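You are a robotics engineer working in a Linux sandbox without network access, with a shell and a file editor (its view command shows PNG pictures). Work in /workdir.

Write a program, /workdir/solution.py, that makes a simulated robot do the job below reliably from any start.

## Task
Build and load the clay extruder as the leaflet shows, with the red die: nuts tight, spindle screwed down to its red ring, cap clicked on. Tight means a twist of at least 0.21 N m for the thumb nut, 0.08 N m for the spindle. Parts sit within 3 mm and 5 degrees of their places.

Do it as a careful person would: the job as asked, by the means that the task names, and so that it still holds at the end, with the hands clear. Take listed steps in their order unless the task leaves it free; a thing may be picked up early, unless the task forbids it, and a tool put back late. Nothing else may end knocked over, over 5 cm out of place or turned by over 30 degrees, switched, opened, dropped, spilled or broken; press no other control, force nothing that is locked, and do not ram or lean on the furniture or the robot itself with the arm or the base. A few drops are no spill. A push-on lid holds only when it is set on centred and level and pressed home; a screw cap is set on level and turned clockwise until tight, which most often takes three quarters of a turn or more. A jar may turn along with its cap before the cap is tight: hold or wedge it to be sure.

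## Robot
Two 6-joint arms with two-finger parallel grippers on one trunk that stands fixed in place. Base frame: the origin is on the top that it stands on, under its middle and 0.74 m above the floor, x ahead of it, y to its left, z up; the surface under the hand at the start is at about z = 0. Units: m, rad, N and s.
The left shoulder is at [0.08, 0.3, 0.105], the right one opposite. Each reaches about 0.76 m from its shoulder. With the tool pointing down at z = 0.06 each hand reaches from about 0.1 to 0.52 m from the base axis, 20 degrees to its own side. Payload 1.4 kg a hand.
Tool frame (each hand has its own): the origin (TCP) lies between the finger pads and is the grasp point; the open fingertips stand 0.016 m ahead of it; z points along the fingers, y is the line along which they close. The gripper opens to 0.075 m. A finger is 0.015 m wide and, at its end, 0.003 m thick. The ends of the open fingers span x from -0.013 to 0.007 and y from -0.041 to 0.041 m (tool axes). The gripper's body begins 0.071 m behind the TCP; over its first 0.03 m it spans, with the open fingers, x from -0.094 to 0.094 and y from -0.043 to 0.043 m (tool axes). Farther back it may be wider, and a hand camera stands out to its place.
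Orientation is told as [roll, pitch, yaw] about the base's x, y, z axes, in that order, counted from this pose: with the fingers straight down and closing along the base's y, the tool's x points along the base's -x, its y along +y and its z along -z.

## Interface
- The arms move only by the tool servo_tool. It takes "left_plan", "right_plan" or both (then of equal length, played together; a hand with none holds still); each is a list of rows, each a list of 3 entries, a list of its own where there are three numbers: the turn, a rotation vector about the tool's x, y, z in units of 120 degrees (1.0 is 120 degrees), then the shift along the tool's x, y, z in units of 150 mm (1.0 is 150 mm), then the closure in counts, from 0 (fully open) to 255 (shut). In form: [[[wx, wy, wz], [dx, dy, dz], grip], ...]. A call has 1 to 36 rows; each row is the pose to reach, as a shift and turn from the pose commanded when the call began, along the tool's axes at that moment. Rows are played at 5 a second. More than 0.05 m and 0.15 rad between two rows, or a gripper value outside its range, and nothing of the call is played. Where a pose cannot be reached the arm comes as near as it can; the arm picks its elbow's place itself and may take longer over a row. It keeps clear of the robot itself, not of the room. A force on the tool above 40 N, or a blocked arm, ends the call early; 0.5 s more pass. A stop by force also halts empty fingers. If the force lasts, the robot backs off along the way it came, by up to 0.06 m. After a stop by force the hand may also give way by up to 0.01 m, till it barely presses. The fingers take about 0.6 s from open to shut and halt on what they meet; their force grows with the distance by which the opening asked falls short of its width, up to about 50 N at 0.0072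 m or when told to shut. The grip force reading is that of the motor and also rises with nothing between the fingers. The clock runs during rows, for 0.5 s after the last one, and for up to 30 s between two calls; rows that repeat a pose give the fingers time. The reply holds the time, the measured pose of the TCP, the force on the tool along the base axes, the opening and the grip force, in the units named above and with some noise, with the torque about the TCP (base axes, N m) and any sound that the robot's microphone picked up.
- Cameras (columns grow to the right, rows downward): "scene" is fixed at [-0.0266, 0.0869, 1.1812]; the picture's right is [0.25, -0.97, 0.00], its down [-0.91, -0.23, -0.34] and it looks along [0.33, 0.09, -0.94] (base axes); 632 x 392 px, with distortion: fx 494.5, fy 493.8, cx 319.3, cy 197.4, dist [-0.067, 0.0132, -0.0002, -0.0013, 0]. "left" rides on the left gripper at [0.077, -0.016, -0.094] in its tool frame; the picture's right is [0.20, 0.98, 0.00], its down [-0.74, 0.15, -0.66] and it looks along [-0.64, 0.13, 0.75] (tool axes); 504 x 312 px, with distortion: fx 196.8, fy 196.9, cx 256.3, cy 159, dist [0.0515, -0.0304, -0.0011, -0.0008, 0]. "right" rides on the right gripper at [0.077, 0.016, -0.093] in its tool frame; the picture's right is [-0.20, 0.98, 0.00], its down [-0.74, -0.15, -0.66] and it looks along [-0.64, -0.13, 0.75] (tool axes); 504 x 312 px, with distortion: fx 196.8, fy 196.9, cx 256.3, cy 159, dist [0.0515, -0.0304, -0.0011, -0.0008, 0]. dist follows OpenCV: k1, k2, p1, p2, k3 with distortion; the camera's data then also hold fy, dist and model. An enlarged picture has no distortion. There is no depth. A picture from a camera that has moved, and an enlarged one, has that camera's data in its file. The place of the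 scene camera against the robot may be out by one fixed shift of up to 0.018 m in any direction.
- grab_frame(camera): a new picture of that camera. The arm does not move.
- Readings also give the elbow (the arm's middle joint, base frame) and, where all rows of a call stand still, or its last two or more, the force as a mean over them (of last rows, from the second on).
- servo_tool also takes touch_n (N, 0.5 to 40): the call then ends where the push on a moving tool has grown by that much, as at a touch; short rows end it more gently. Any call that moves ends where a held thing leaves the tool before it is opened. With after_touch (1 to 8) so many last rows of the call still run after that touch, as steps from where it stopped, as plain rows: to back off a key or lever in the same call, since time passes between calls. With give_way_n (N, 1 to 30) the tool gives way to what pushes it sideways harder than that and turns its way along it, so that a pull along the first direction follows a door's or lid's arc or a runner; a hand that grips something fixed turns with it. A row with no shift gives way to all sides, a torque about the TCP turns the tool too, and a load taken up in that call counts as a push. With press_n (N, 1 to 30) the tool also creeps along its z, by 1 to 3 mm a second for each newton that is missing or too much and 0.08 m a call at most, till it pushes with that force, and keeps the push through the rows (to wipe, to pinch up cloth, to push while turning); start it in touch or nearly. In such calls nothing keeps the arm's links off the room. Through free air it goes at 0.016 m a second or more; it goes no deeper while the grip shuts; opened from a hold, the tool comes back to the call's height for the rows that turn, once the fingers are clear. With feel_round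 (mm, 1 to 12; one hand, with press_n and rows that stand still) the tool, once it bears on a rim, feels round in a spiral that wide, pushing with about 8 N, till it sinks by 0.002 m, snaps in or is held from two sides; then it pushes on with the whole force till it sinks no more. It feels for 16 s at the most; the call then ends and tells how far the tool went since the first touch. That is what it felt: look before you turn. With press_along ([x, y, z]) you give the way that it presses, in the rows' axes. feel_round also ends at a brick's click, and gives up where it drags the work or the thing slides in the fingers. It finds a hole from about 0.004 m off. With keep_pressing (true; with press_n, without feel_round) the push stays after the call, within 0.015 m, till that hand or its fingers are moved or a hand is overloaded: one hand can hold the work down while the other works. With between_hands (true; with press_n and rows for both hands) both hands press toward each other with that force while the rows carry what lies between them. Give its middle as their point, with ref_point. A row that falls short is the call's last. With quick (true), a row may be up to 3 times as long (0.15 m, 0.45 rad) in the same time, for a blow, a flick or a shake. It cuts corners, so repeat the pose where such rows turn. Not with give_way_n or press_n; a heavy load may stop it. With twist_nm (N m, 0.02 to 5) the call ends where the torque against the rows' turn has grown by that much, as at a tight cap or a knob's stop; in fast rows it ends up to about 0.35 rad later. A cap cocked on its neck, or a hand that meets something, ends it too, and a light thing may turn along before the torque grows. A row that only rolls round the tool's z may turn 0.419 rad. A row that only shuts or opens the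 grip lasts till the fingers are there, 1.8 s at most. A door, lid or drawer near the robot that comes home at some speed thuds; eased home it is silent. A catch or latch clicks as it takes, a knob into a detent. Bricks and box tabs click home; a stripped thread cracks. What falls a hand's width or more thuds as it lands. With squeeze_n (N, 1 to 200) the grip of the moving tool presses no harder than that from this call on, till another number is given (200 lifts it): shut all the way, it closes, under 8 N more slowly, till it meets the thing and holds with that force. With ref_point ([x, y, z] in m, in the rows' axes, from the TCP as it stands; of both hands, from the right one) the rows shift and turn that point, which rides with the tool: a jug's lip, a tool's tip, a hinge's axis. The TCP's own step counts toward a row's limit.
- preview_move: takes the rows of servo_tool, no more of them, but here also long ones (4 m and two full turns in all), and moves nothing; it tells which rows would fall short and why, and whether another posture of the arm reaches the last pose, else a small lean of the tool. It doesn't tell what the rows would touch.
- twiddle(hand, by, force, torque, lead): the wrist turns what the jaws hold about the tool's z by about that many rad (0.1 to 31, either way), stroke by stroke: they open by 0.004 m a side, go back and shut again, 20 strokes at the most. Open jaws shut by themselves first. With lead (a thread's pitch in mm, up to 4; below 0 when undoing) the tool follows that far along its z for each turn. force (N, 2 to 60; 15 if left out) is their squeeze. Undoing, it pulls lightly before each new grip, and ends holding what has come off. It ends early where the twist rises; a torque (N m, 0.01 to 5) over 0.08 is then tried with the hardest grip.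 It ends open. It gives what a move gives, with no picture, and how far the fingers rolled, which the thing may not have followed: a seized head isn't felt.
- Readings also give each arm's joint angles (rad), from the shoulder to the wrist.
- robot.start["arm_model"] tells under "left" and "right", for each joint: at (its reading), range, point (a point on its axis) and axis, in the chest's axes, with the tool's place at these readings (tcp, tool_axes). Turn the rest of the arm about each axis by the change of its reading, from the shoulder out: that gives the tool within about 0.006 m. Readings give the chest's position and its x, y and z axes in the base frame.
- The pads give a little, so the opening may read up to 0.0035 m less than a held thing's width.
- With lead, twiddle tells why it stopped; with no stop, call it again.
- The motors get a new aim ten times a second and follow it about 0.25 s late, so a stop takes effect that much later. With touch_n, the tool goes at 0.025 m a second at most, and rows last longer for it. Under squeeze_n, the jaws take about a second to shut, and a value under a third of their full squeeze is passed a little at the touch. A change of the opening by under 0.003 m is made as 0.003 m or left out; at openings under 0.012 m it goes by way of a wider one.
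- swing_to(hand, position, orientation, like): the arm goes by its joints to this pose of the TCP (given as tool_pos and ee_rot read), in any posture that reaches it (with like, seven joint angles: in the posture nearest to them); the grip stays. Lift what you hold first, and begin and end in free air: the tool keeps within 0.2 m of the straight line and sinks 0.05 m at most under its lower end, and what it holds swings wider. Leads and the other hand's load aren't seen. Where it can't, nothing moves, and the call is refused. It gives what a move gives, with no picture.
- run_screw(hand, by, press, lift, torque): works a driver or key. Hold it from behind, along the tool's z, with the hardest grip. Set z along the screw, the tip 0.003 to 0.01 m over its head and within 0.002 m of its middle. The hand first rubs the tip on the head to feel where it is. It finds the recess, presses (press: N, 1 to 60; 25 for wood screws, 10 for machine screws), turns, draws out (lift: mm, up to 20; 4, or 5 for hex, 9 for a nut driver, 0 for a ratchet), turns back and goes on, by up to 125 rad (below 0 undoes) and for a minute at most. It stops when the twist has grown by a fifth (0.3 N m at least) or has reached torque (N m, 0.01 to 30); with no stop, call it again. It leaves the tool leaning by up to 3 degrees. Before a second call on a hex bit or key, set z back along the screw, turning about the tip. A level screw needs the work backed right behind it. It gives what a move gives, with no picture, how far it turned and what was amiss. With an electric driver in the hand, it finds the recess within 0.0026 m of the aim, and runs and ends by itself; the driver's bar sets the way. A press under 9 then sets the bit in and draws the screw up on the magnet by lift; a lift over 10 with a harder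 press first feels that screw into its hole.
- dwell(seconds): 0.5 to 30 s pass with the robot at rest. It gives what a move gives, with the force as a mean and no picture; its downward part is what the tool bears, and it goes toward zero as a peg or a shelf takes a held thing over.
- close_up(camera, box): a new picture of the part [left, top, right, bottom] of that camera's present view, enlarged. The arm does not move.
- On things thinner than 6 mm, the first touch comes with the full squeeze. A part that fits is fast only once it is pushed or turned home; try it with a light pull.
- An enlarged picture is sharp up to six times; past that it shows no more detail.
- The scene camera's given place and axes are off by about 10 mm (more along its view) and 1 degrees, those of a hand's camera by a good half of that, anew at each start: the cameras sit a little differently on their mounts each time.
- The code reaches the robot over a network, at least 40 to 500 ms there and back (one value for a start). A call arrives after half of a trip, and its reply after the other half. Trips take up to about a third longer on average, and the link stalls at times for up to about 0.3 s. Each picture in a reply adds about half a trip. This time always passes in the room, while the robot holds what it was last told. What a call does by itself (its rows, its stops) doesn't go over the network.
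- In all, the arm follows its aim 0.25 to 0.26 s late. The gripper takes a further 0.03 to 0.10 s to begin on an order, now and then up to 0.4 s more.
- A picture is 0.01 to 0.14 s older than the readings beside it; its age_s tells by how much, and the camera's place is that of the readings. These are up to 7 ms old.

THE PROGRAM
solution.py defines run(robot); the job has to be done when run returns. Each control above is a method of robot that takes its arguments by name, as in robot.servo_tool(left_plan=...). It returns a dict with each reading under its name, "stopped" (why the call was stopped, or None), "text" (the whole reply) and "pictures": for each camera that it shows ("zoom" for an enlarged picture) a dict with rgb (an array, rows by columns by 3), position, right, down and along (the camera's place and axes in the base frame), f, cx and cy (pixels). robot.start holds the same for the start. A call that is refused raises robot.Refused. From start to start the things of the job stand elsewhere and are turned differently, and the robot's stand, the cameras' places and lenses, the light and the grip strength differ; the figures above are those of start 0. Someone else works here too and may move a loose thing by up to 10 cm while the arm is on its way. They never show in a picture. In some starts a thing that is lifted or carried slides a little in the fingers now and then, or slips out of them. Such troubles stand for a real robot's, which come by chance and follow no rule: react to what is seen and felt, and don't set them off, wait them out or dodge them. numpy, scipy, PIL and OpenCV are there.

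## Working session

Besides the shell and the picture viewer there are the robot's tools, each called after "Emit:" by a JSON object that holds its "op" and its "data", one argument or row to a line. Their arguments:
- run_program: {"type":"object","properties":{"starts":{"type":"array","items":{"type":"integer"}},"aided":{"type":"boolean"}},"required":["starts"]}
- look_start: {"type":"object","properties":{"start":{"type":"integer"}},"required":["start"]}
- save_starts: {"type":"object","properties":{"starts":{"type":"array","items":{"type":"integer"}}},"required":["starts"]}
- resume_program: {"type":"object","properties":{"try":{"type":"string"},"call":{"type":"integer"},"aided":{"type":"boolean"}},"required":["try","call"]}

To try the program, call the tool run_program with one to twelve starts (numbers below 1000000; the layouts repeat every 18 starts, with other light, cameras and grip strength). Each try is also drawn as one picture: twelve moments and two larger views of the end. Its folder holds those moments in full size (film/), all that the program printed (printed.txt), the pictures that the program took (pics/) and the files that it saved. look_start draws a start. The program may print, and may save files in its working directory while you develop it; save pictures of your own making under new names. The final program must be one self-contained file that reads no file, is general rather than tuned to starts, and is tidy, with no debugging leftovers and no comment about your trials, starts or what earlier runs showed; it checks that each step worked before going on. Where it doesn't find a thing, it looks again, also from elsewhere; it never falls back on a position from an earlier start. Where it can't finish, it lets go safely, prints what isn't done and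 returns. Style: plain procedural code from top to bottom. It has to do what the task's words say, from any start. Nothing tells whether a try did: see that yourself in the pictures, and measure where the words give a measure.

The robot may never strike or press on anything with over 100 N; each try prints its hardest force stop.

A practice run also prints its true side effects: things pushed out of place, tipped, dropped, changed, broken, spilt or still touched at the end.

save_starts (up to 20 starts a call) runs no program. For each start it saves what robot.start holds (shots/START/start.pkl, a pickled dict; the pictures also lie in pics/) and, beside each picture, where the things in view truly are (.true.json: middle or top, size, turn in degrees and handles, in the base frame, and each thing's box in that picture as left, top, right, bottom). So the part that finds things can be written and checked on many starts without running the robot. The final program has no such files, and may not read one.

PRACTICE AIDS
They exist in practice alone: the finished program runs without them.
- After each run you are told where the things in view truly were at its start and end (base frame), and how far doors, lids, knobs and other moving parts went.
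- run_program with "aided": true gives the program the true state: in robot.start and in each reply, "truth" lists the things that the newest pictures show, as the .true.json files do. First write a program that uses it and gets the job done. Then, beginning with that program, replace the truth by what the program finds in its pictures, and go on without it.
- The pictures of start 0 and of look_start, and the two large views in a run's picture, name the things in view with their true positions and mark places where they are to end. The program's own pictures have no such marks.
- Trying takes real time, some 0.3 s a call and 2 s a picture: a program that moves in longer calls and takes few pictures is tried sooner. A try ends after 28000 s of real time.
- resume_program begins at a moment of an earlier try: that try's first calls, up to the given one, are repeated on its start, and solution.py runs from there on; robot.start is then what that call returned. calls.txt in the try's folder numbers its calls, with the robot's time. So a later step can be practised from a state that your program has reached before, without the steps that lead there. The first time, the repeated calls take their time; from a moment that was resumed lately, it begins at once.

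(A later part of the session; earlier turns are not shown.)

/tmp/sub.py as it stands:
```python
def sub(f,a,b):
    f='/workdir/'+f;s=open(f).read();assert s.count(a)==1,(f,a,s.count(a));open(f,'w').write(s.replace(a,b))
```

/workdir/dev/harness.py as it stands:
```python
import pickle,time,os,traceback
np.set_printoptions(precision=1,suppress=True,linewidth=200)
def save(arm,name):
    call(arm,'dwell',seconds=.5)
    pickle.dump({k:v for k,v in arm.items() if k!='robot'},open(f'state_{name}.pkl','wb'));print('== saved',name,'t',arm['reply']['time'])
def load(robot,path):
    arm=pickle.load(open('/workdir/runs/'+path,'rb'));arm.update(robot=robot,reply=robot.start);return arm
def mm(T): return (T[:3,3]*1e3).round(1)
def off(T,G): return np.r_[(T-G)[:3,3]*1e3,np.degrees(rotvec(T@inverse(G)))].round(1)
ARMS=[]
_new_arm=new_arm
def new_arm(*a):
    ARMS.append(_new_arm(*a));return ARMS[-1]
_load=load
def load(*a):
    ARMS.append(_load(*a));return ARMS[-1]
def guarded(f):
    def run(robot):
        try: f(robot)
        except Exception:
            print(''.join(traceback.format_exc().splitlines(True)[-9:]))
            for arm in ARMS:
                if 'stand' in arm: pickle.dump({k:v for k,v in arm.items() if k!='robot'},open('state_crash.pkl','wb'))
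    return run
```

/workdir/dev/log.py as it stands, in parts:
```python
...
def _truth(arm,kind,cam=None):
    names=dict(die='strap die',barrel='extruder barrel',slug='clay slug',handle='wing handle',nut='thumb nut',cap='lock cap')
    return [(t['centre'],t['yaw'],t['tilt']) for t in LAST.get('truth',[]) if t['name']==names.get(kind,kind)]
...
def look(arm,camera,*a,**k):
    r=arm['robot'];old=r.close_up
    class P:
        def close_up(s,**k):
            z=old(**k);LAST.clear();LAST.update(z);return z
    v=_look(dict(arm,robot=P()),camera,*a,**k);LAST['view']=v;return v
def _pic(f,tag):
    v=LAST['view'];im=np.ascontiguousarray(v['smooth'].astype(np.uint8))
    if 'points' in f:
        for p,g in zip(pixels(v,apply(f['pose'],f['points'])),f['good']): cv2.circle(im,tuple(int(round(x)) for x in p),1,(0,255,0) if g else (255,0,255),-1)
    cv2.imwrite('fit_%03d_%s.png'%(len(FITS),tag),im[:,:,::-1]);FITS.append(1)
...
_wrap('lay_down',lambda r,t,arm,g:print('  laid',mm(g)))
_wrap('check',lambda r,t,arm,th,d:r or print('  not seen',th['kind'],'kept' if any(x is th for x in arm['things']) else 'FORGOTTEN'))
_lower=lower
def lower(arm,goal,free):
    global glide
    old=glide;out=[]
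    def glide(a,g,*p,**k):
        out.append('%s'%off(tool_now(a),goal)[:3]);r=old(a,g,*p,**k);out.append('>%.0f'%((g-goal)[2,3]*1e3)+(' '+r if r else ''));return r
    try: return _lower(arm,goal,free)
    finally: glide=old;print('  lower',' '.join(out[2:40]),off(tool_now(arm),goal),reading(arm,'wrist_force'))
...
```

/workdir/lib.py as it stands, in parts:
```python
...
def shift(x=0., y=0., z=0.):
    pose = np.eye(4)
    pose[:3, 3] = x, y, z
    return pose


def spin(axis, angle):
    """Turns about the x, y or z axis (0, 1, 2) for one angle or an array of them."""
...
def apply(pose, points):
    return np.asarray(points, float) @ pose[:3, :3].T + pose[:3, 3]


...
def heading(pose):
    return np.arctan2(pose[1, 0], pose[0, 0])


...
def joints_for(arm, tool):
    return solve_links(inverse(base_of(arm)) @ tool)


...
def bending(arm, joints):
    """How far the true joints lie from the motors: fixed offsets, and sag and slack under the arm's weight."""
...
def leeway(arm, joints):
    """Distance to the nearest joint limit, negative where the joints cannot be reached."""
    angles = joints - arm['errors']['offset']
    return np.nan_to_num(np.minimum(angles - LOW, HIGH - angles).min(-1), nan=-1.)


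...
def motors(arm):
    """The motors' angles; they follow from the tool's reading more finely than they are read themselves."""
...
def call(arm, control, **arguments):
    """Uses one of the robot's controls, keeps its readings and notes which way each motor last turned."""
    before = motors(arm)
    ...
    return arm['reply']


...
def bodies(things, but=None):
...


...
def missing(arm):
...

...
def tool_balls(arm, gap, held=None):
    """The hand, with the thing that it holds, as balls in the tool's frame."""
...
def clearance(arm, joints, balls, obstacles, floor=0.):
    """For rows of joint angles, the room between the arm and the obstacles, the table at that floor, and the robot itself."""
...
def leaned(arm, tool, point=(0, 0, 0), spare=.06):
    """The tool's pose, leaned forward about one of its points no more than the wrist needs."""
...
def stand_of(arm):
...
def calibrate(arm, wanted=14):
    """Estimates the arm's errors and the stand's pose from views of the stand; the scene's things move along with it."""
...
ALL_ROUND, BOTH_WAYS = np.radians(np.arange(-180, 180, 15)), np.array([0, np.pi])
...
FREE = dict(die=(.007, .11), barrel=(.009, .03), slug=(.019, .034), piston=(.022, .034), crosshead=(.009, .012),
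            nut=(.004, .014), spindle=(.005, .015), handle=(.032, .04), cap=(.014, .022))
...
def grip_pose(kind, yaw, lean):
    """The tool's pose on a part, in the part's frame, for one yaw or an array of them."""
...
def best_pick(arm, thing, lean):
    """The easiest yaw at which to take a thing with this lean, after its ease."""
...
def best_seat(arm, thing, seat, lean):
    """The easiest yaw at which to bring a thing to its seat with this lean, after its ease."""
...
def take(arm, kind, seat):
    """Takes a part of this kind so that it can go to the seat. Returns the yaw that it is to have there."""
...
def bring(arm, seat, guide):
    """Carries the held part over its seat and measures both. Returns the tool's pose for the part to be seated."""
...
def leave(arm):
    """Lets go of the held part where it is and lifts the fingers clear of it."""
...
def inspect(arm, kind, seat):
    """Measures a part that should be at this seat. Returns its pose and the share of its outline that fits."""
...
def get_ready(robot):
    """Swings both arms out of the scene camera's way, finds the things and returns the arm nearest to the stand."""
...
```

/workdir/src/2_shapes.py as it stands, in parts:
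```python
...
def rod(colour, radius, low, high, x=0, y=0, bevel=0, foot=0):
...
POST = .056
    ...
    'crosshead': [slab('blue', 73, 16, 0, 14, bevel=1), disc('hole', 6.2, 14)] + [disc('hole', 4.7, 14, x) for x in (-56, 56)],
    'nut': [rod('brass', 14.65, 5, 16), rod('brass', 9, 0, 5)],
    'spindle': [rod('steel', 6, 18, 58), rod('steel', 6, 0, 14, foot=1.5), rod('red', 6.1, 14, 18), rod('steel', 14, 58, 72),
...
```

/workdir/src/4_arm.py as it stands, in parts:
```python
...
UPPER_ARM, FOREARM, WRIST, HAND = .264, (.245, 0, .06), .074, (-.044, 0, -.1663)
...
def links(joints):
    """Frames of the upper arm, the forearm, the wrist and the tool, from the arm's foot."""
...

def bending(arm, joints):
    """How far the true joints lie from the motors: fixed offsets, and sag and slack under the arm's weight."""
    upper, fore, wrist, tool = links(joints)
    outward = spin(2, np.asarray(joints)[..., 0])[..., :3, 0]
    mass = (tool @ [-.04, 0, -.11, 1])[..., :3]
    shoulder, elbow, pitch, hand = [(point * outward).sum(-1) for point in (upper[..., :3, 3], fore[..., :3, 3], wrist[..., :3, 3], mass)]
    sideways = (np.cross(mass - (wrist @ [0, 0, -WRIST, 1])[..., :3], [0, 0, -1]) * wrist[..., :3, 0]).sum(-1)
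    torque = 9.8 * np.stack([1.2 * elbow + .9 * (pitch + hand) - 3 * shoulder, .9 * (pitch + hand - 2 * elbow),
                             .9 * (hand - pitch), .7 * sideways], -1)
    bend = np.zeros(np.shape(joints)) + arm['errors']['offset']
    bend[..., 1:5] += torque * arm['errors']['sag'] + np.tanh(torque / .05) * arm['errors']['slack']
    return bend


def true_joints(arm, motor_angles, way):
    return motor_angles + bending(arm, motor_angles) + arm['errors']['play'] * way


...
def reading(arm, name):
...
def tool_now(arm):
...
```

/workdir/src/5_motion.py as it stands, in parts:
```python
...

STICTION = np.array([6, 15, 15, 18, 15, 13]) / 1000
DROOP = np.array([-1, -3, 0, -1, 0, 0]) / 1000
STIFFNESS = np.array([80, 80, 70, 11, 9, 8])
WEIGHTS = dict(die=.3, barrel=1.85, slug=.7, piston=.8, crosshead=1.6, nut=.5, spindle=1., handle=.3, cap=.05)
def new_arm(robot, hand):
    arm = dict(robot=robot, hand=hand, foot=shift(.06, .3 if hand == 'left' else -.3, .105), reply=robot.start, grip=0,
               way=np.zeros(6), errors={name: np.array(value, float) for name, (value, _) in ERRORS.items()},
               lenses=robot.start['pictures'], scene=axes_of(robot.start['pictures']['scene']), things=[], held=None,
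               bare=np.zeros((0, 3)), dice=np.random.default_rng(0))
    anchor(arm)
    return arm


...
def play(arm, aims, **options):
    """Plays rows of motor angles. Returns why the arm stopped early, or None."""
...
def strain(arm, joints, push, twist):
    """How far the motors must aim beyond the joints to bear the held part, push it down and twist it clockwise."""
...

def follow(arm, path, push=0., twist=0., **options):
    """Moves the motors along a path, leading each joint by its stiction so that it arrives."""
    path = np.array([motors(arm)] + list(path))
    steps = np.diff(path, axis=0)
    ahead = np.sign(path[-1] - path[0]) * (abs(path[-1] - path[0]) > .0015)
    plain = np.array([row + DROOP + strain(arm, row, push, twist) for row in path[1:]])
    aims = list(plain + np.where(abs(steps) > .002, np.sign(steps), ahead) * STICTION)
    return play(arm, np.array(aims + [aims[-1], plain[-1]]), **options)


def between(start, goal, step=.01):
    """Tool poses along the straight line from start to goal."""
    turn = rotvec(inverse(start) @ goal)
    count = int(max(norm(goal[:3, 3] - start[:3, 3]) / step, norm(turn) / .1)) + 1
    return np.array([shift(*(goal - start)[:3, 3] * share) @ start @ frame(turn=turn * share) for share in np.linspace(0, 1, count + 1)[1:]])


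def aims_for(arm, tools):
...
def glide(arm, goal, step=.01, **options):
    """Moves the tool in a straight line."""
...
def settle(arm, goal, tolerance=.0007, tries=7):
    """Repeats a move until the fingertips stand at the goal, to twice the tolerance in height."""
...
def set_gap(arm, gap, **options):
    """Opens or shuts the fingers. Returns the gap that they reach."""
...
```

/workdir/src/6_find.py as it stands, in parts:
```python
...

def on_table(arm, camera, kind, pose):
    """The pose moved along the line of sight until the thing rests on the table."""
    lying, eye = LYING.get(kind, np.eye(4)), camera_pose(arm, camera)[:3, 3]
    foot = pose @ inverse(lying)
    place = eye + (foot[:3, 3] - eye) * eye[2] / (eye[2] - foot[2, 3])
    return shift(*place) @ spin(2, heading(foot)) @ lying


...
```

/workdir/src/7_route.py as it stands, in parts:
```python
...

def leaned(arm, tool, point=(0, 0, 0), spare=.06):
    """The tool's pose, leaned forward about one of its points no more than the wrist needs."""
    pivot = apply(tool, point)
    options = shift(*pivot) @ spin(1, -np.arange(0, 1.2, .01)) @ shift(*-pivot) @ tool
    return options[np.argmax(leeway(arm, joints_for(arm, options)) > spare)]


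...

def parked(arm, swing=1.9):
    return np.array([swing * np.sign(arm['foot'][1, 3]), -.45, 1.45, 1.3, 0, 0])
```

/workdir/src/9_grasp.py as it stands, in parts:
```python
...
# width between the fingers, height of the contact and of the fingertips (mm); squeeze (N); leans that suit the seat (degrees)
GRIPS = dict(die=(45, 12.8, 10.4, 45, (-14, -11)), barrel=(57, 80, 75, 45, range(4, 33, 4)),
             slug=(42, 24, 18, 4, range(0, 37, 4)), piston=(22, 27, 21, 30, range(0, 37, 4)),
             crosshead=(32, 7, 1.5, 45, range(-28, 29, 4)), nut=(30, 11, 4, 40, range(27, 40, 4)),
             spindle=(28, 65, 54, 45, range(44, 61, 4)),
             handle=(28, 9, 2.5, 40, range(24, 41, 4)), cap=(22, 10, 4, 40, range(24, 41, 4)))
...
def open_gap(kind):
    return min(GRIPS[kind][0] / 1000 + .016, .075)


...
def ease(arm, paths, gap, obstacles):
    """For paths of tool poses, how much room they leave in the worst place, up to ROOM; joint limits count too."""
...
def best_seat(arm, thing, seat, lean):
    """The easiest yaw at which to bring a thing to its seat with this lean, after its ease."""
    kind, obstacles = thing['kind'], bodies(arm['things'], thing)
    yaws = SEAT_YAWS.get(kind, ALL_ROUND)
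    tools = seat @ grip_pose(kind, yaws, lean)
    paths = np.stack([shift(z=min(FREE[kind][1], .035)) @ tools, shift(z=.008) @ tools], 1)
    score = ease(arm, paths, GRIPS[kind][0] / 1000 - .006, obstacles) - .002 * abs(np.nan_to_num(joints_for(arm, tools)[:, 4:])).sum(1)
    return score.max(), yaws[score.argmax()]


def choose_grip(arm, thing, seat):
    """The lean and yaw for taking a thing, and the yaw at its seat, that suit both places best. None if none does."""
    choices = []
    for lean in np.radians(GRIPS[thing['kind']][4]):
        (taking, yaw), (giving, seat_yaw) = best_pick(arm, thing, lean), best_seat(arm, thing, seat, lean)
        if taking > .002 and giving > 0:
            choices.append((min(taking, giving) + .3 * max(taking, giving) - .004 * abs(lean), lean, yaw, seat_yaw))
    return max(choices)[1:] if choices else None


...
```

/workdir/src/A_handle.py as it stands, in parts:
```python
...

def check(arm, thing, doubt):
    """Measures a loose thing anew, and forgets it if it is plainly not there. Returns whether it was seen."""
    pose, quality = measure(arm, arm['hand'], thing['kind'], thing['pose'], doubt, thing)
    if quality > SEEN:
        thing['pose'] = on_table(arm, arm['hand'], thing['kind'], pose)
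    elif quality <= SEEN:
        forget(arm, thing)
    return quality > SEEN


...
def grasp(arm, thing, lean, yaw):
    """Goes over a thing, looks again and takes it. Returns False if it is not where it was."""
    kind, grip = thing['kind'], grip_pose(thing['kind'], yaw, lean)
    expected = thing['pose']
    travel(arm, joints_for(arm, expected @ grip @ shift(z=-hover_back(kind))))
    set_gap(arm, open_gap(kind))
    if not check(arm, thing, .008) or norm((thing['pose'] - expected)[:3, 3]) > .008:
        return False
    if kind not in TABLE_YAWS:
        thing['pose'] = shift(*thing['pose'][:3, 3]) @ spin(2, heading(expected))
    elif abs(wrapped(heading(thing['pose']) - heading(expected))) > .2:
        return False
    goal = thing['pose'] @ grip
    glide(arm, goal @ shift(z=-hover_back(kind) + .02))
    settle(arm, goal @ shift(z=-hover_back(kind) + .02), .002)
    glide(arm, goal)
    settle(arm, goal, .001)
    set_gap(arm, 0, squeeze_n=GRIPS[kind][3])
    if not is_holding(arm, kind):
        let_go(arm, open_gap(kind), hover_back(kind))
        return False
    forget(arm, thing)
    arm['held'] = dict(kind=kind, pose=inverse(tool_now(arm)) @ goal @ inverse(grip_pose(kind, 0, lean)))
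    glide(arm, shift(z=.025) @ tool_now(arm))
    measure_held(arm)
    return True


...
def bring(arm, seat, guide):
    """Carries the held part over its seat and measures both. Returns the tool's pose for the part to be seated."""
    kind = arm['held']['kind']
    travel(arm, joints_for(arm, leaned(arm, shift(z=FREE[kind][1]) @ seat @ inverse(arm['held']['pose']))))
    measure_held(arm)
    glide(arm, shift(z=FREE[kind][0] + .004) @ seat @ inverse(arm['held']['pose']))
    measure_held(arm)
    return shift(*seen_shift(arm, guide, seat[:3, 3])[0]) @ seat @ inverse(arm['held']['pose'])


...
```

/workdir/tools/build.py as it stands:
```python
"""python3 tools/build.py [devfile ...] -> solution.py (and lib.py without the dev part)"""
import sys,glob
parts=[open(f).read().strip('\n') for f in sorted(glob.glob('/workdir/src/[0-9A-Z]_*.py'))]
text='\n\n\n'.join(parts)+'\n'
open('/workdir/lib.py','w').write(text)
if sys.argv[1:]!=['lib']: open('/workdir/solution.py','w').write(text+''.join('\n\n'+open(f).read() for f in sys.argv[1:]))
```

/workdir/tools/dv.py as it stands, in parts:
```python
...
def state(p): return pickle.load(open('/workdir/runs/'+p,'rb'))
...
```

```bash
cd /workdir && cat >> dev/harness.py <<'E'
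import builtins
def print(*a,**k):
    with open('log.txt','a') as f: builtins.print(*a,**k,file=f)
E
cat >> dev/log.py <<'E'
_follow=follow
def follow(arm,path,*a,**k):
    q0=motors(arm);t=arm['reply']['time'];r=_follow(arm,path,*a,**k)
    with open('moves.pkl','ab') as f: pickle.dump(dict(q0=q0,path=np.array(path),q1=motors(arm),aim=arm['aim'],held=arm['held'] and arm['held']['kind'],hand=arm['hand'],t=t,t1=arm['reply']['time'],k=k,r=r),f)
    return r
E
cat > dev/t1.py <<'E'
def run(robot):
    arm=get_ready(robot);print('missing',missing(arm));calibrate(arm);save(arm,'cal');print({k:v*1e3 for k,v in arm['errors'].items()})
    S=stand_of(arm);guide=arm['stand']
    for k,z,zf in(('die',.052,.052),('barrel',.062,.062),('slug',.131,.068),('slug',.131,.098),('piston',.128,.128)):
        seat=S@shift(z=z)
        seat=seat@spin(2,take(arm,k,seat))
        goal=bring(arm,seat,arm['stand']);lower(arm,goal,FREE[k][0]);leave(arm)
        th=dict(kind=k,pose=S@shift(z=zf),seated=True);inspect(arm,k,th['pose']);arm['things'].append(th)
    save(arm,'loaded')
    seat=S@shift(z=.19)@spin(1,-.22*np.sign(S[0,0]))@spin(2,np.pi/2);y=take(arm,'crosshead',seat);H=arm['held']['pose']
    flat=S@shift(z=.199)@spin(2,np.pi/2+y)
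    T=leaned(arm,flat@inverse(H),H[:3,3],.03);seat=shift(z=-.009)@T@H;print('tilt',off(seat,flat))
    lower(arm,bring(arm,seat,arm['stand']),.009)
    leave(arm);P=S@shift(z=.167)@spin(2,np.pi/2);inspect(arm,'crosshead',P)
    arm['things'].append(dict(kind='crosshead',pose=P,seated=True));save(arm,'crosshead')
run=guarded(run)
E
python3 tools/build.py dev/harness.py dev/log.py dev/t1.py
```

```text
(no output)
```

Emit:
{"op": "run_program", "data": {
  "starts": [1,3],
  "aided": true
}}

```text
start 1: the program ran to its end; ended at 742 s after 548 calls; force stops 0; side effects: none; picture: runs/032_start1/film.png
truly, at the start (base frame, m): strap die middle [0.431, 0.033, 0.008], turned 131.0 degrees; extruder barrel middle [0.453, -0.112, 0.043], turned 117.0 degrees; clay slug middle [0.479, -0.2, 0.015], turned -93.0 degrees; clay slug middle [0.453, 0.118, 0.015], turned 112.0 degrees; piston middle [0.33, 0.013, 0.018], turned -92.0 degrees; crosshead middle [0.387, -0.485, 0.007], turned 170.0 degrees; wing handle middle [0.24, -0.205, 0.009], turned -71.0 degrees; thumb nut middle [0.133, -0.207, 0.008], turned 108.0 degrees; thumb nut middle [0.212, -0.513, 0.008], turned -87.0 degrees; spindle middle [0.242, -0.404, 0.012], turned -26.0 degrees; lock cap middle [0.229, -0.334, 0.009], turned 166.0 degrees; bagged clay middle [0.45, 0.35, 0.043], turned -94.0 degrees; spindle block middle [0.425, -0.4, 0.017], turned -90.0 degrees; coil die middle [0.265, 0.11, 0.008], turned -70.0 degrees; star die middle [0.255, -0.07, 0.008], turned -70.0 degrees; leaflet middle [0.633, 0.012, 0.133], turned -85.0 degrees
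truly, at the end (base frame, m): strap die middle [0.36, -0.199, 0.06], turned 92.0 degrees; extruder barrel middle [0.361, -0.199, 0.105], turned 31.0 degrees; clay slug middle [0.359, -0.197, 0.083], turned 85.0 degrees; piston middle [0.361, -0.2, 0.146], turned -122.0 degrees; crosshead middle [0.36, -0.2, 0.174], turned -90.0 degrees; wing handle middle [0.24, -0.205, 0.009], turned -71.0 degrees; thumb nut middle [0.133, -0.207, 0.008], turned 108.0 degrees; thumb nut middle [0.212, -0.513, 0.008], turned -87.0 degrees; spindle middle [0.242, -0.404, 0.012], turned -26.0 degrees; lock cap middle [0.229, -0.334, 0.009], turned 166.0 degrees; star die middle [0.255, -0.07, 0.008], turned -70.0 degrees; spindle block middle [0.425, -0.4, 0.017], turned -90.0 degrees; leaflet middle [0.633, 0.012, 0.133], turned -85.0 degrees; coil die middle [0.265, 0.11, 0.008], turned -70.0 degrees

start 3: the program ran to its end; ended at 536 s after 295 calls; force stops 0; side effects: none; picture: runs/032_start3/film.png
truly, at the start (base frame, m): strap die middle [0.174, -0.071, 0.008], turned 154.0 degrees; extruder barrel middle [0.366, 0.051, 0.043], turned 20.0 degrees; clay slug middle [0.469, -0.053, 0.015], turned -175.0 degrees; clay slug middle [0.524, -0.369, 0.015], turned -121.0 degrees; piston middle [0.439, -0.165, 0.018], turned -132.0 degrees; crosshead middle [0.288, -0.479, 0.007], turned -99.0 degrees; wing handle middle [0.29, -0.313, 0.009], turned 88.0 degrees; thumb nut middle [0.216, -0.382, 0.008], turned -29.0 degrees; thumb nut middle [0.134, -0.458, 0.008], turned -165.0 degrees; spindle middle [0.302, -0.621, 0.012], turned 11.0 degrees; lock cap middle [0.465, -0.385, 0.009], turned -67.0 degrees; bagged clay middle [0.45, 0.25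, 0.043], turned -94.0 degrees; spindle block middle [0.425, -0.5, 0.017], turned -90.0 degrees; star die middle [0.255, -0.17, 0.008], turned -70.0 degrees; leaflet middle [0.623, -0.065, 0.133], turned -87.0 degrees; coil die middle [0.265, 0.01, 0.008], turned -70.0 degrees
truly, at the end (base frame, m): strap die middle [0.214, -0.732, 0.008], turned 89.0 degrees; extruder barrel middle [0.366, 0.051, 0.043], turned 20.0 degrees; clay slug middle [0.469, -0.053, 0.015], turned -175.0 degrees; clay slug middle [0.524, -0.369, 0.015], turned -121.0 degrees; piston middle [0.439, -0.165, 0.018], turned -132.0 degrees; crosshead middle [0.288, -0.479, 0.007], turned -99.0 degrees; wing handle middle [0.29, -0.313, 0.009], turned 88.0 degrees; thumb nut middle [0.216, -0.382, 0.008], turned -29.0 degrees; spindle middle [0.302, -0.621, 0.012], turned 11.0 degrees; lock cap middle [0.465, -0.385, 0.009], turned -67.0 degrees; long ware board middle [0.48, -0.8, 0.006], turned -88.0 degrees; spindle block middle [0.425, -0.5, 0.017], turned -90.0 degrees
```

```bash
cd /workdir && cut -c1-170 runs/032_start3/log.txt; echo; grep -v '  held' runs/032_start1/log.txt | cut -c1-170
```

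```text
missing {}
== saved cal t 160.9
{'offset': array([ -0. ,  -4. ,  -5.7,  -1.2, -22.9,  -4. ]), 'mount': array([ 7.7,  6.7,  8. , -1.2,  4.7,  3.2]), 'base': array([ 0. ,  0. , -0.5,  0.7, -9.7, -0. ]), '
  held 194 die gap 43.9 fit 0.91/145 [-0.6  0.6 15.3] lean -18.7 side 0.2 [([0.174, -0.071, 0.03], 154.0, 0)]
  grasp 168 die True lean -18 [175.  -72.8   0. ] gap 43.9
  laid [ 128.5 -565.8   27.5]
  not seen nut kept
  held 250 die gap 44.2 fit 0.90/159 [ 0.1  0.5 12.9] lean -0.2 side 0.2 [([0.136, -0.563, 0.031], -90.0, 0)]
  grasp 222 die True lean 0 [ 134.4 -565.8    0. ] gap 44.2
  laid [  32.8 -527.1   26.4]
  not seen nut kept
  held 295 die gap 44.2 fit 0.94/163 [-0.7  0.6 12.5] lean -1.4 side -0.2 [([0.038, -0.524, 0.032], -91.0, 0)]
  grasp 269 die True lean 0 [  33.1 -526.9    0. ] gap 44.2
  laid [ 214.7 -684.8   26.4]
  not seen spindle kept
  grasp 315 die False lean 0 [ 213.7 -685.2    0. ] gap 60.9
  not seen spindle kept
  grasp 360 die False lean 0 [ 213.3 -688.3    0. ] gap 60.9
  not seen spindle kept
  grasp 406 die False lean 0 [ 211.9 -706.5    0. ] gap 60.9
  not seen spindle kept
  grasp 451 die False lean 0 [ 210.5 -722.1    0. ] gap 60.9
  not seen spindle kept
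  grasp 496 die False lean 6 [ 209.2 -732.8    0. ] gap 61.2
  File "solution.py", line 1344, in run
    try: f(robot)
         ~^^^^^^^
  File "solution.py", line 1407, in run
    seat=seat@spin(2,take(arm,k,seat))
                     ~~~~^^^^^^^^^^^^
  File "solution.py", line 1236, in take
    raise Setback(f'the {kind} could not be taken')
<run_path>.Setback: the die could not be taken


missing {'nut': 1, 'handle': 1, 'bag': 1, 'spindle': 1}
== saved cal t 162.2
{'offset': array([ -0. ,   2.4,  -8.5,  48.8, -12.4,  19.7]), 'mount': array([ 3. ,  4. , -2.3,  1.5,  1.5, -0.2]), 'base': array([  0. ,  -0. ,  -2.5,  -2.8, -12.4,  -0.
  not seen piston kept
  grasp 170 die False lean 12 [421.2  29.5   0. ] gap 60.6
  not seen piston kept
  grasp 213 die False lean 12 [421.2  29.8   0. ] gap 60.5
  not seen piston kept
  grasp 256 die False lean 12 [422.   28.2   0. ] gap 61.3
  not seen piston kept
  grasp 299 die True lean 12 [435.5  11.2   0. ] gap 43.7
  laid [  88.6 -714.4   27.3]
  grasp 354 die True lean -11 [  83.4 -715.1    0. ] gap 44.2
  guide stand [-1.4 -0.9 -0.2] 0.73/238
  lower [0.9 1.2 4.4] >-2 [ 0.4  0.8  0.3 -0.1  0.3  0. ] [3.1 0.8 2.7]
  inspect die [-0.6 -0.4 -0.  -0.2  0.1  0. ] 0.98/136 [([0.36, -0.199, 0.06], 92.0, 0)]
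  grasp 427 barrel True lean 32 [ 443. -117.    0.] gap 55.4
  guide stand [ 0.4 -0.2 -0.1] 0.63/99
  lower [ 0.9 -0.1 10.6] >4 [0.9 0.4 3.9] >-2 [ 0.9  0.8 -0.8  0.2 -0.2  0.1] [ 0.7  0.1 -0.5]
  inspect barrel [ 0.4  1.  -1.8  0.3  0.6 -0. ] 0.82/129 [([0.361, -0.199, 0.105], 31.0, 0)]
  grasp 502 slug True lean 28 [444.  114.6   0. ] gap 41.3
  guide stand [ 0.3 -0.4 -0. ] 0.58/101
  lower [ 0.2  0.5 18.9] >12 [ 0.7  0.  12.8] >5 [0.9 0.7 4.6] >-2 [ 0.4  0.3 -2.6 -0.   0.   0. ] [ 1.1  0.2 -0.5]
  inspect slug [ 0.  0.  0.  0.  0. -0.] 0.00/0 [([0.479, -0.2, 0.015], -93.0, 0), ([0.361, -0.197, 0.083], 83.0, 0)]
  grasp 553 slug True lean 12 [ 467.3 -203.4    0. ] gap 41.5
  guide stand [-0.3 -0.7 -0.5] 0.71/147
  lower [-0.4  0.4 19.8] >12 [ 1.4  0.9 10.8] >5 [2.2 1.1 3.3] >-2 [ 1.9  1.  -3.1  0.   0.2 -0. ] [1.4 1.  0.8]
  inspect slug [ 0.  0.  0.  0.  0. -0.] 0.00/0 [([0.363, -0.2, 0.113], -138.0, 0), ([0.359, -0.197, 0.083], 85.0, 0)]
  not seen yellow die kept
  grasp 621 piston True lean 12 [320.7  10.1   0. ] gap 21.2
  guide stand [-0.7  0.7 -0.4] 0.72/150
  lower [ 1.3 -0.3 20.2] >14 [ 1.9 -0.2 12.6] >6 [ 1.9 -0.3  4.9] >-2 [ 1.7 -0.3 -0.   0.1  0.  -0.3] [0.4 1.  0.6]
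  inspect piston [-0.5  0.2  9.2  0.3  0.9 -0. ] 0.10/4 [([0.361, -0.2, 0.146], -122.0, 0)]
== saved loaded t 680.4
  grasp 686 crosshead True lean 12 [ 373.9 -488.2    0. ] gap 31.8
tilt [-0.   0.  -9.   0.  -6.9  0. ]
  guide stand [-0.2 -0.5 -0.1] 1.00/50
  lower [0.3 1.5 8.7] >4 [1.5 1.4 2.5] >-2 [ 1.5  1.5 -3.8 -0.1  0.1  0.2] [2.2 0.9 0. ]
  inspect crosshead [ 1.7  0.4 -3.5  1.7 -2.3  0.8] 0.74/86 [([0.36, -0.2, 0.174], -90.0, 0)]
== saved crosshead t 741.4
```

```bash
cd /workdir && cat > tools/fr.py <<'E'
import sys;sys.path.insert(0,'/workdir/tools')
from dv import *
def moves(f):
    out=[]
    with open(f,'rb') as h:
        while 1:
            try: out.append(pickle.load(h))
            except EOFError: return out
def grav(q):
    arm=dict(errors=dict(offset=np.zeros(6),sag=np.ones(4),slack=np.zeros(4)));return bending(arm,q)
if __name__=='__main__':
  for d in sys.argv[1:]:
    M=[m for m in moves(f'/workdir/runs/{d}/moves.pkl') if not m['r'] and not m['held']]
    print(d,len(M))
    for j in range(6):
        X=[];Y=[]
        for m in M:
            p=np.vstack([m['q0'],m['path']]);st=p[-1,j]-p[-2,j]
            if abs(st)<.004 or abs(m['q1'][j]-m['q0'][j])<.002: continue
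            s=np.sign(st);g=grav(p[-1])[j];X.append([s,1,s*abs(g),g,s*(abs(p[-1,j]-p[0,j])<.02)]);Y.append(m['q1'][j]-p[-1,j])
        X=np.array(X);Y=np.array(Y)*1e3;c=np.linalg.lstsq(X,Y,rcond=None)[0]
        print(j+1,len(Y),'rms %.1f -> %.1f'%(np.sqrt((Y**2).mean()),(Y-X@c).std()),'s,1,s|g|,g,small',c,'g range',X[:,3].min().round(1),X[:,3].max().round(1))
E
python3 tools/fr.py 032_start1 032_start3
```

```text
032_start1 187
1 39 rms 2.9 -> 2.1 s,1,s|g|,g,small [-1.84 -0.49  0.    0.   -0.22] g range 0.0 0.0
2 90 rms 9.3 -> 4.7 s,1,s|g|,g,small [ 7.12 -1.34 -1.64  0.23 -0.88] g range -2.3 11.3
3 95 rms 7.8 -> 6.4 s,1,s|g|,g,small [ 2.37  8.81 -1.56 -1.47  5.77] g range 3.5 5.1
4 100 rms 6.0 -> 5.6 s,1,s|g|,g,small [ 1.34 -0.4  -5.52  1.09  3.31] g range -0.5 0.9
5 32 rms 9.4 -> 2.7 s,1,s|g|,g,small [ -3.42   0.36 -29.61   9.72   1.77] g range -0.4 0.4
6 41 rms 10.1 -> 6.1 s,1,s|g|,g,small [-8.75 -0.87  0.    0.    6.58] g range 0.0 0.0
032_start3 153
1 34 rms 4.3 -> 2.2 s,1,s|g|,g,small [-3.74 -0.28  0.    0.    0.11] g range 0.0 0.0
2 57 rms 10.9 -> 2.9 s,1,s|g|,g,small [ 8.55 -3.9  -2.46  0.51  0.96] g range -2.2 10.1
3 67 rms 4.4 -> 3.4 s,1,s|g|,g,small [ 3.06 15.45 -1.   -2.97  0.92] g range 3.7 5.0
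4 57 rms 4.2 -> 3.8 s,1,s|g|,g,small [-1.26 -0.31 -2.08 -0.13  3.09] g range -0.4 0.9
5 16 rms 14.1 -> 2.7 s,1,s|g|,g,small [ -4.84  -1.42 -29.1   12.5    0.  ] g range -0.3 0.4
6 43 rms 9.0 -> 3.6 s,1,s|g|,g,small [-9.14 -0.56  0.    0.    6.03] g range 0.0 0.0
```

```bash
cd /workdir && cat > /tmp/d.py <<'E'
import sys;sys.path.insert(0,'/workdir/tools')
from dv import *
arm=state('032_start3/state_crash.pkl');th=[t for t in arm['things'] if t['kind']=='die'][0];S=stand_of(arm);seat=S@shift(z=.052);print(S[:3,3],np.degrees(heading(S)))
for l in (-14,-11,-8):
    print(l,best_seat(arm,th,seat,np.radians(l)),best_pick(arm,th,np.radians(l)))
    for y in BOTH_WAYS:
        q=joints_for(arm,np.array([shift(z=z)@seat@grip_pose('die',y,np.radians(l)) for z in (.008,.035)]));print(leeway(arm,q),clearance(arm,q,tool_balls(arm,.039),bodies(arm['things'],th),-.008))
print([(t['kind'],(t['pose'][:2,3]*1e3).round()) for t in arm['things']])
E
python3 /tmp/d.py
```

```text
[ 0.36 -0.3   0.  ] -0.36185665849001525
-14 (np.float64(-0.008209635566983627), np.float64(0.0)) (np.float64(0.010038553279712622), np.float64(3.141592653589793))
[ 0.05 -0.05] [ 0.01 -1.  ]
[-1.07 -1.07] [-1. -1.]
-11 (np.float64(-0.0022116645812460794), np.float64(0.0)) (np.float64(0.01007228407757117), np.float64(3.141592653589793))
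[0.11 0.01] [ 0.01 -1.  ]
[-1.07 -1.07] [-1. -1.]
-8 (np.float64(0.0037518431963758656), np.float64(0.0)) (np.float64(0.010105339814167988), np.float64(3.141592653589793))
[0.17 0.07] [0.01 0.01]
[-1.07 -1.07] [-1. -1.]
[('die', array([ 209., -733.])), ('leaflet', array([532., -71.])), ('stand', array([ 359., -303.])), ('green die', array([266.,   8.])), ('yellow die', array([ 254., -173.])), ('cap', array([ 462., -389.])), ('nut', array([ 131., -460.])), ('nut', array([ 215., -384.])), ('crosshead', array([ 285., -482.])), ('handle', array([ 288., -316.])), ('block', array([ 422., -504.])), ('bag', array([457., 252.])), ('barrel', array([367.,  48.])), ('piston', array([ 439., -168.])), ('slug', array([469., -57.])), ('slug', array([ 522., -374.])), ('spindle', array([ 322., -582.]))]
```

```bash
cd /workdir
python3 - <<'E'
import sys;sys.path.insert(0,'tools')
from sub import sub
s=open('src/4_arm.py').read()
a=s.index('def bending(');b=s.index('def true_joints(')
s=s[:a]+'''def burden(joints):
    """The torques of the arm's own weight on its joints."""
    upper, fore, wrist, tool = links(joints)
    outward = spin(2, np.asarray(joints)[..., 0])[..., :3, 0]
    mass = (tool @ [-.04, 0, -.11, 1])[..., :3]
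    shoulder, elbow, pitch, hand = [(point * outward).sum(-1) for point in (upper[..., :3, 3], fore[..., :3, 3], wrist[..., :3, 3], mass)]
    sideways = (np.cross(mass - (wrist @ [0, 0, -WRIST, 1])[..., :3], [0, 0, -1]) * wrist[..., :3, 0]).sum(-1)
    return 9.8 * np.stack([0 * hand, 1.2 * elbow + .9 * (pitch + hand) - 3 * shoulder, .9 * (pitch + hand - 2 * elbow),
                           .9 * (hand - pitch), .7 * sideways, 0 * hand], -1)


def bending(arm, joints):
    """How far the true joints lie from the motors: fixed offsets, and sag and slack under the arm's weight."""
    torque = burden(joints)
    return arm['errors']['offset'] + torque * np.pad(arm['errors']['sag'], 1) + np.tanh(torque / .05) * np.pad(arm['errors']['slack'], 1)


'''+s[b:]
open('src/4_arm.py','w').write(s)
s=open('src/5_motion.py').read()
a=s.index('STICTION =');b=s.index('STIFFNESS')
s=s[:a]+'''STICTION = np.array([8, 7, 10, 15, 17, 17]) / 1000  # how far a joint trails its aim, and more for each N m of burden
RUBBING = np.array([0, 2, 1.6, 5, 25, 0]) / 1000
DROOP = np.array([0, .1, .5, 1, 10, 0]) / 1000
'''+s[b:]
a=s.index('def follow(');b=s.index('def between(')
s=s[:a]+'''def follow(arm, path, push=0., twist=0., **options):
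    """Moves the motors along a path, leading each joint by its friction so that it arrives, and learns that friction."""
    path = np.array([motors(arm)] + list(path))
    steps, whole, torques = np.diff(path, axis=0), path[-1] - path[0], burden(path[1:])
    ways = np.where(abs(steps) > .002, np.sign(steps), np.sign(whole) * (abs(whole) > .0015))
    plain = np.array([row + strain(arm, row, push, twist) for row in path[1:]]) - DROOP * torques
    aims = list(plain + ways * (arm['stiction'] + RUBBING * abs(torques)))
    stopped = play(arm, aims + [aims[-1]] * 2 + [plain[-1]], **options)
    if not (stopped or push or twist):
        short = np.clip((path[-1] - motors(arm)) * ways[-1], -.01, .01) * (whole * ways[-1] > .04)
        arm['stiction'] = np.clip(arm['stiction'] + .15 * short, STICTION / 3, STICTION * 2)
    return stopped


'''+s[b:]
s=s.replace("bare=np.zeros((0, 3)), dice","stiction=STICTION, bare=np.zeros((0, 3)), dice")
open('src/5_motion.py','w').write(s)
s=open('src/7_route.py').read()
a=s.index('def leaned(');b=s.index('def parked(')
s=s[:a]+'''def leaned(arm, tool, point=(0, 0, 0)):
    """The tool's pose, leaned forward about one of its points no more than the wrist needs."""
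    pivot = apply(tool, point)
    options = shift(*pivot) @ spin(1, -np.arange(0, 1.2, .01)) @ shift(*-pivot) @ tool
    return options[np.argmax(leeway(arm, joints_for(arm, options)) > .03)]


def plumb(arm, tool, start, end):
    """Moves the hand straight up or down, from one height above this pose to another."""
    heights = np.linspace(start, end, int(abs(end - start) / .012) + 2)[1:]
    return follow(arm, aims_for(arm, [leaned(arm, shift(z=z) @ tool) for z in heights]))


def rise(arm, height):
    return plumb(arm, tool_now(arm), 0, height)


'''+s[b:]
open('src/7_route.py','w').write(s)
sub('src/9_grasp.py','die=(45, 12.8, 10.4, 45, (-14, -11))','die=(45, 12.8, 9.3, 45, (-14, -12, -10))')
sub('src/9_grasp.py',"return min(GRIPS[kind][0] / 1000 + .016, .075)","""\"\"\"The gap for going down over a part; at the die the fingertips are to land on the flange.\"\"\"
    return GRIPS[kind][0] / 1000 + (.007 if kind == 'die' else .016)""")
sub('src/9_grasp.py',"shift(z=min(FREE[kind][1], .035)) @ tools, shift(z=.008) @ tools]","shift(z=FREE[kind][0]) @ tools, shift(z=.004) @ tools]")
s=open('src/9_grasp.py').read()
a=s.index("    choices = []\n    for lean in np.radians(GRIPS");b=s.index("    return max(choices)[1:] if choices else None")
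s=s[:a]+'''    choices, leans = [], np.radians(GRIPS[thing['kind']][4])
    seats = [best_seat(arm, thing, seat, lean) for lean in leans]
    for lean, (giving, seat_yaw) in zip(leans, seats):
        taking, yaw = best_pick(arm, thing, lean)
        if taking > .002 and giving >= min(0, max(seats)[0]):
            choices.append((min(taking, giving) + .3 * max(taking, giving) - .004 * abs(lean), lean, yaw, seat_yaw))
'''+s[b:]
open('src/9_grasp.py','w').write(s)
sub('src/6_find.py','''def on_table(arm, camera, kind, pose):
    """The pose moved along the line of sight until the thing rests on the table."""''','''def on_table(arm, camera, kind, pose, give=0.):
    """The pose moved along the line of sight until the thing rests on the table, whose height may be out by the give."""''')
sub('src/6_find.py',"* eye[2] / (eye[2] - foot[2, 3])","* (eye[2] - np.clip(foot[2, 3], -give, give)) / (eye[2] - foot[2, 3])")
sub('src/A_handle.py',"def check(arm, thing, doubt):","def check(arm, thing, doubt, give=0.):")
sub('src/A_handle.py',"thing['kind'], pose)\n    elif","thing['kind'], pose, give)\n    elif")
sub('src/A_handle.py',"if not check(arm, thing, .008) or","if not check(arm, thing, .008, .004) or")
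sub('src/A_handle.py',"""    glide(arm, shift(z=FREE[kind][0] + .004) @ seat @ inverse(arm['held']['pose']))""","""    plumb(arm, seat @ inverse(arm['held']['pose']), FREE[kind][1], FREE[kind][0] + .004)""")
sub('src/2_shapes.py',"'nut': [rod('brass', 14.65, 5, 16), rod('brass', 9, 0, 5)],","'nut': [rod('brass', 14.8, 4.5, 16), rod('brass', 8.5, 0, 4.5)],")
sub('dev/log.py',"lambda r,t,arm,th,d:r or","lambda r,t,arm,th,*d:r or")
sub('dev/harness.py',"arm.update(robot=robot,reply=robot.start);return arm","arm.update(robot=robot,reply=robot.start);arm.setdefault('stiction',STICTION);return arm")
sub('dev/t1.py',"H[:3,3],.03)","H[:3,3])")
E
grep dwell runs/030_start7/calls.txt | tail -3
cat > dev/t2.py <<'E'
def stroke_yaws(arm,kind,seat,grip):
    yaws=np.radians(np.arange(-120,121,4))
    ok=ease(arm,(seat@spin(2,yaws)@grip)[:,None],GRIPS[kind][0]/1000+.012,bodies(arm['things']))>0
    runs=max(np.split(np.arange(len(yaws)),np.flatnonzero(~ok)),key=len)
    return yaws[runs[ok[runs]]][::-1]
def run(robot):
    arm=load(robot,'030_start7/state_over.pkl');S=stand_of(arm)
    seat=shift(*apply(S,[0,POST,.197]));arm['held']['pose']=inverse(tool_now(arm))@shift(.001,-.003,.002)@shift(0,0,0)@shift(.0002,.0009,-.001)@shift(0,-.001,.001)@tool_now(arm)@arm['held']['pose']
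    G=inverse(arm['held']['pose']);Y=stroke_yaws(arm,'nut',seat,G)
    def show(tag):
        look(arm,'left',[seat[:3,3]],.03);print(tag,off(tool_now(arm)@inverse(G),seat),reading(arm,'wrist_force'),reading(arm,'torque')*100,[t for t in _truth(arm,'nut') if t[0][2]>.1],[l for l in arm['reply']['text'].split('\n') if 'sound' in l]);_pic({},'n')
    goal=seat@spin(2,Y[0])@G
    glide(arm,shift(z=.003)@goal);settle(arm,shift(z=.003)@goal);show(3)
    for z in (-.001,-.004):
        glide(arm,shift(z=z)@goal);show(z)
    for k in range(4):
        for part in np.array_split(Y,3):
            follow(arm,aims_for(arm,shift(z=-.001)@seat@spin(2,part)@G),push=2);show('turn')
        seat[2,3]=(tool_now(arm)@inverse(G))[2,3]
        held,arm['held']=arm['held'],None;set_gap(arm,.042);show('open')
        follow(arm,aims_for(arm,seat@spin(2,Y[::-1])@G));settle(arm,seat@spin(2,Y[0])@G,.0015);set_gap(arm,0,squeeze_n=20);arm['held']=held;show('shut')
    arm['seat']=seat;arm['G']=G;save(arm,'turned')
run=guarded(run)
E
python3 tools/build.py dev/harness.py dev/log.py dev/t2.py
```

```text
419 713.7 s dwell
434 739.9 s dwell
443 750.7 s dwell
```

Emit:
{"op": "resume_program", "data": {
  "try": "030_start7",
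  "call": 434,
  "aided": true
}}

```text
start 7: the program ran to its end; ended at 872 s after 58 calls; force stops 0; side effects: extruder nut is still touched; picture: runs/033_start7/film.png
truly, at the start (base frame, m): strap die middle [0.232, 0.298, 0.008], turned -24.0 degrees; extruder barrel middle [0.149, 0.429, 0.043], turned 46.0 degrees; clay slug middle [0.473, 0.282, 0.015], turned -59.0 degrees; clay slug middle [0.362, 0.603, 0.015], turned -4.0 degrees; piston middle [0.463, 0.561, 0.018], turned 74.0 degrees; crosshead middle [0.158, 0.078, 0.007], turned -6.0 degrees; wing handle middle [0.207, 0.179, 0.009], turned -36.0 degrees; thumb nut middle [0.464, 0.361, 0.008], turned 102.0 degrees; thumb nut middle [0.311, 0.169, 0.008], turned 78.0 degrees; spindle middle [0.524, 0.174, 0.013], turned 5.0 degrees; lock cap middle [0.274, 0.073, 0.009], turned 115.0 degrees; long ware board middle [0.48, -0.2, 0.006], turned -88.0 degrees; star die middle [0.255, 0.43, 0.008], turned -70.0 degrees; spindle block middle [0.425, 0.1, 0.017], turned -90.0 degrees; leaflet middle [0.636, 0.525, 0.133], turned -89.0 degrees; coil die middle [0.265, 0.61, 0.008], turned -70.0 degrees
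truly, at the end (base frame, m): strap die middle [0.36, 0.3, 0.06], turned 87.0 degrees; extruder barrel middle [0.361, 0.3, 0.105], turned -44.0 degrees; piston middle [0.36, 0.3, 0.146], turned 44.0 degrees; crosshead middle [0.36, 0.3, 0.174], turned 89.0 degrees; wing handle middle [0.207, 0.179, 0.009], turned -36.0 degrees; thumb nut middle [0.36, 0.356, 0.195], turned 94.0 degrees; thumb nut middle [0.311, 0.169, 0.008], turned 78.0 degrees; spindle middle [0.524, 0.174, 0.013], turned 5.0 degrees; lock cap middle [0.274, 0.073, 0.009], turned 115.0 degrees; star die middle [0.255, 0.43, 0.008], turned -70.0 degrees; spindle block middle [0.425, 0.1, 0.017], turned -90.0 degrees; coil die middle [0.265, 0.61, 0.008], turned -70.0 degrees; leaflet middle [0.636, 0.525, 0.133], turned -89.0 degrees
```

```bash
cd /workdir && cat $(ls -d runs/* | tail -1)/log.txt
```

```text
3 [ 0.6 -1.   1.2  0.2  0.4 67.9] [1.9 0.  1.2] [ 3.  3. -2.] [([0.36, 0.355, 0.206], -134.0, 2)] []
-0.001 [ 0.3 -0.6  0.1 -0.3 -0.3 68. ] [0.5 0.9 1. ] [-3.  4.  2.] [([0.36, 0.355, 0.205], -134.0, 1)] []
-0.004 [ 0.4 -0.1 -2.8  0.1 -0.1 67.8] [ 1.3 -0.4  0.8] [ 1. -1. -2.] [([0.36, 0.356, 0.202], -134.0, 2)] []
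turn [ 0.3 -1.  -8.  -0.   1.6 28.4] [ 0.3  0.  -0.6] [ -2. -14.   5.] [([0.36, 0.356, 0.196], -174.0, 0)] []
turn [ -0.8  -1.   -8.5  -0.4   1.2 -15.5] [ 0.2 -0.7 -4.1] [-1.  5.  3.] [([0.36, 0.356, 0.196], 142.0, 0)] []
turn [ -2.1  -1.3  -8.2  -1.3   1.5 -55.8] [ 0.8  0.1 -1.7] [ 5. 13.  1.] [([0.36, 0.356, 0.196], 102.0, 0)] []
open [ -2.1  -1.2   0.1  -1.3   1.5 -55.8] [ 0.5  0.3 -0.6] [3. 0. 6.] [([0.36, 0.356, 0.196], 102.0, 0)] []
shut [ 1.2  0.3 -0.3 -0.2 -0.1 68.1] [0.  0.3 0.2] [ 0. -1.  0.] [([0.36, 0.356, 0.196], 101.0, 0)] []
turn [ 0.8 -0.3 -1.3 -0.5 -0.1 28.6] [0.7 0.3 0.8] [-13.  -3.   6.] [([0.36, 0.356, 0.196], 61.0, 0)] []
turn [ -0.2  -1.   -1.2  -0.6   0.3 -15.8] [ 1.1 -1.1  2.5] [-9.  9.  2.] [([0.36, 0.356, 0.196], 16.0, 0)] []
turn [ -1.3  -2.1  -1.5  -0.9   0.6 -55.7] [1.1 0.  1.1] [-5. 12.  4.] [([0.36, 0.356, 0.196], -26.0, 0)] []
open [ -1.3  -2.   -0.1  -0.9   0.6 -55.7] [ 0.8 -0.1  1.1] [-1.  2. -1.] [([0.36, 0.356, 0.196], -26.0, 0)] []
shut [ 0.9  0.9 -0.8 -0.1 -0.2 68. ] [ 0.5 -0.6  0.4] [-2.  0.  0.] [([0.36, 0.356, 0.196], -26.0, 0)] []
turn [ 1.  -0.6 -1.4 -0.4 -0.1 28.5] [-0.8  0.3  0.8] [-8. -8.  5.] [([0.36, 0.356, 0.195], -65.0, 0)] []
turn [ -0.1  -1.2  -1.5  -0.4   0.4 -15.7] [2.  0.2 2.8] [-12.   9.   5.] [([0.36, 0.356, 0.195], -110.0, 0)] []
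turn [ -1.2  -1.9  -1.5  -1.    0.4 -55.5] [1.9 1.1 3.3] [-10.  21.   1.] [([0.36, 0.356, 0.195], -150.0, 0)] []
open [ -1.3  -1.5   0.   -0.9   0.5 -55.5] [ 0.4 -0.6  1.2] [-3.  0.  2.] [([0.36, 0.356, 0.195], -150.0, 0)] []
shut [ 0.8  0.6  0.1 -0.3 -0.3 67.8] [0.  0.  0.2] [ 3. -3.  0.] [([0.36, 0.356, 0.195], -150.0, 0)] []
turn [ 0.9 -0.6 -0.6 -0.4 -0.5 28. ] [-0.7 -0.5  1.2] [-7. -8.  0.] [([0.36, 0.356, 0.195], 172.0, 0)] []
turn [ -0.4  -1.2  -1.   -0.3   0.2 -15.7] [ 0.4 -0.1  1.2] [-7.  7.  6.] [([0.36, 0.356, 0.195], 129.0, 0)] []
turn [ -1.5  -1.7  -1.5  -0.7   0.1 -56. ] [-1.1 -0.7 -0.3] [-10.   6.  -1.] [([0.36, 0.356, 0.195], 96.0, 0)] []
open [ -1.4  -1.8  -0.   -0.6   0.2 -56.1] [-1.1 -0.7 -0.8] [-2. -2. -2.] [([0.36, 0.356, 0.195], 96.0, 0)] []
shut [ 0.6  0.  -0.  -0.2 -0.1 68.1] [-0.8  0.7 -0.3] [ -1. -11.   1.] [([0.36, 0.356, 0.195], 94.0, 0)] []
== saved turned t 871.8
```

```bash
cd /workdir && tail -1 runs/033_start7/calls.txt; python3 - <<'E'
s=open('/workdir/dev/t2.py').read()
s=s[:s.index('def run')]+'''def run(robot):
    arm=load(robot,'033_start7/state_turned.pkl');seat=arm['seat'];G=arm['G'];Y=stroke_yaws(arm,'nut',seat,G);held=arm['held']
    def show(tag):
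        r=arm['reply'];look(arm,'left',[seat[:3,3]],.03);print(tag,off(tool_now(arm)@inverse(G),seat),reading(arm,'wrist_force'),reading(arm,'torque')*100,reading(arm,'finger_gap')*1e3,[t for t in _truth(arm,'nut') if t[0][2]>.1],r['stopped'],r.get('sound'))
    for k in range(24):
        st=follow(arm,aims_for(arm,seat@spin(2,Y)@G),push=1,twist_nm=.15);show('turn');P=tool_now(arm)@inverse(G)
        if st or heading(P)>Y[-1]+.1: break
        seat[2,3]-=.0004
        arm['held']=None;set_gap(arm,.042)
        follow(arm,aims_for(arm,seat@spin(2,Y[::-2])@G));settle(arm,seat@spin(2,Y[0])@G,.0015);set_gap(arm,0,squeeze_n=20);arm['held']=held
    print(arm['reply']['text'][:600]);save(arm,'tight')
    arm['held']=None;set_gap(arm,.042);follow(arm,aims_for(arm,seat@spin(2,np.linspace(heading(P),.4,8))@G));settle(arm,seat@spin(2,.4)@G);set_gap(arm,0,squeeze_n=45);arm['held']=held;show('again');save(arm,'again')
    for tw in (.1,.2,.3,.3,.4,.4,.5,.6,.8):
        P=tool_now(arm)@inverse(G);q=motors(arm);follow(arm,[q],twist=tw);call(arm,'dwell',seconds=.6);show(tw)
run=guarded(run)
'''
open('/workdir/dev/t2.py','w').write(s)
E
python3 tools/build.py dev/harness.py dev/log.py dev/t2.py
```

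```text
492 871.8 s dwell
```

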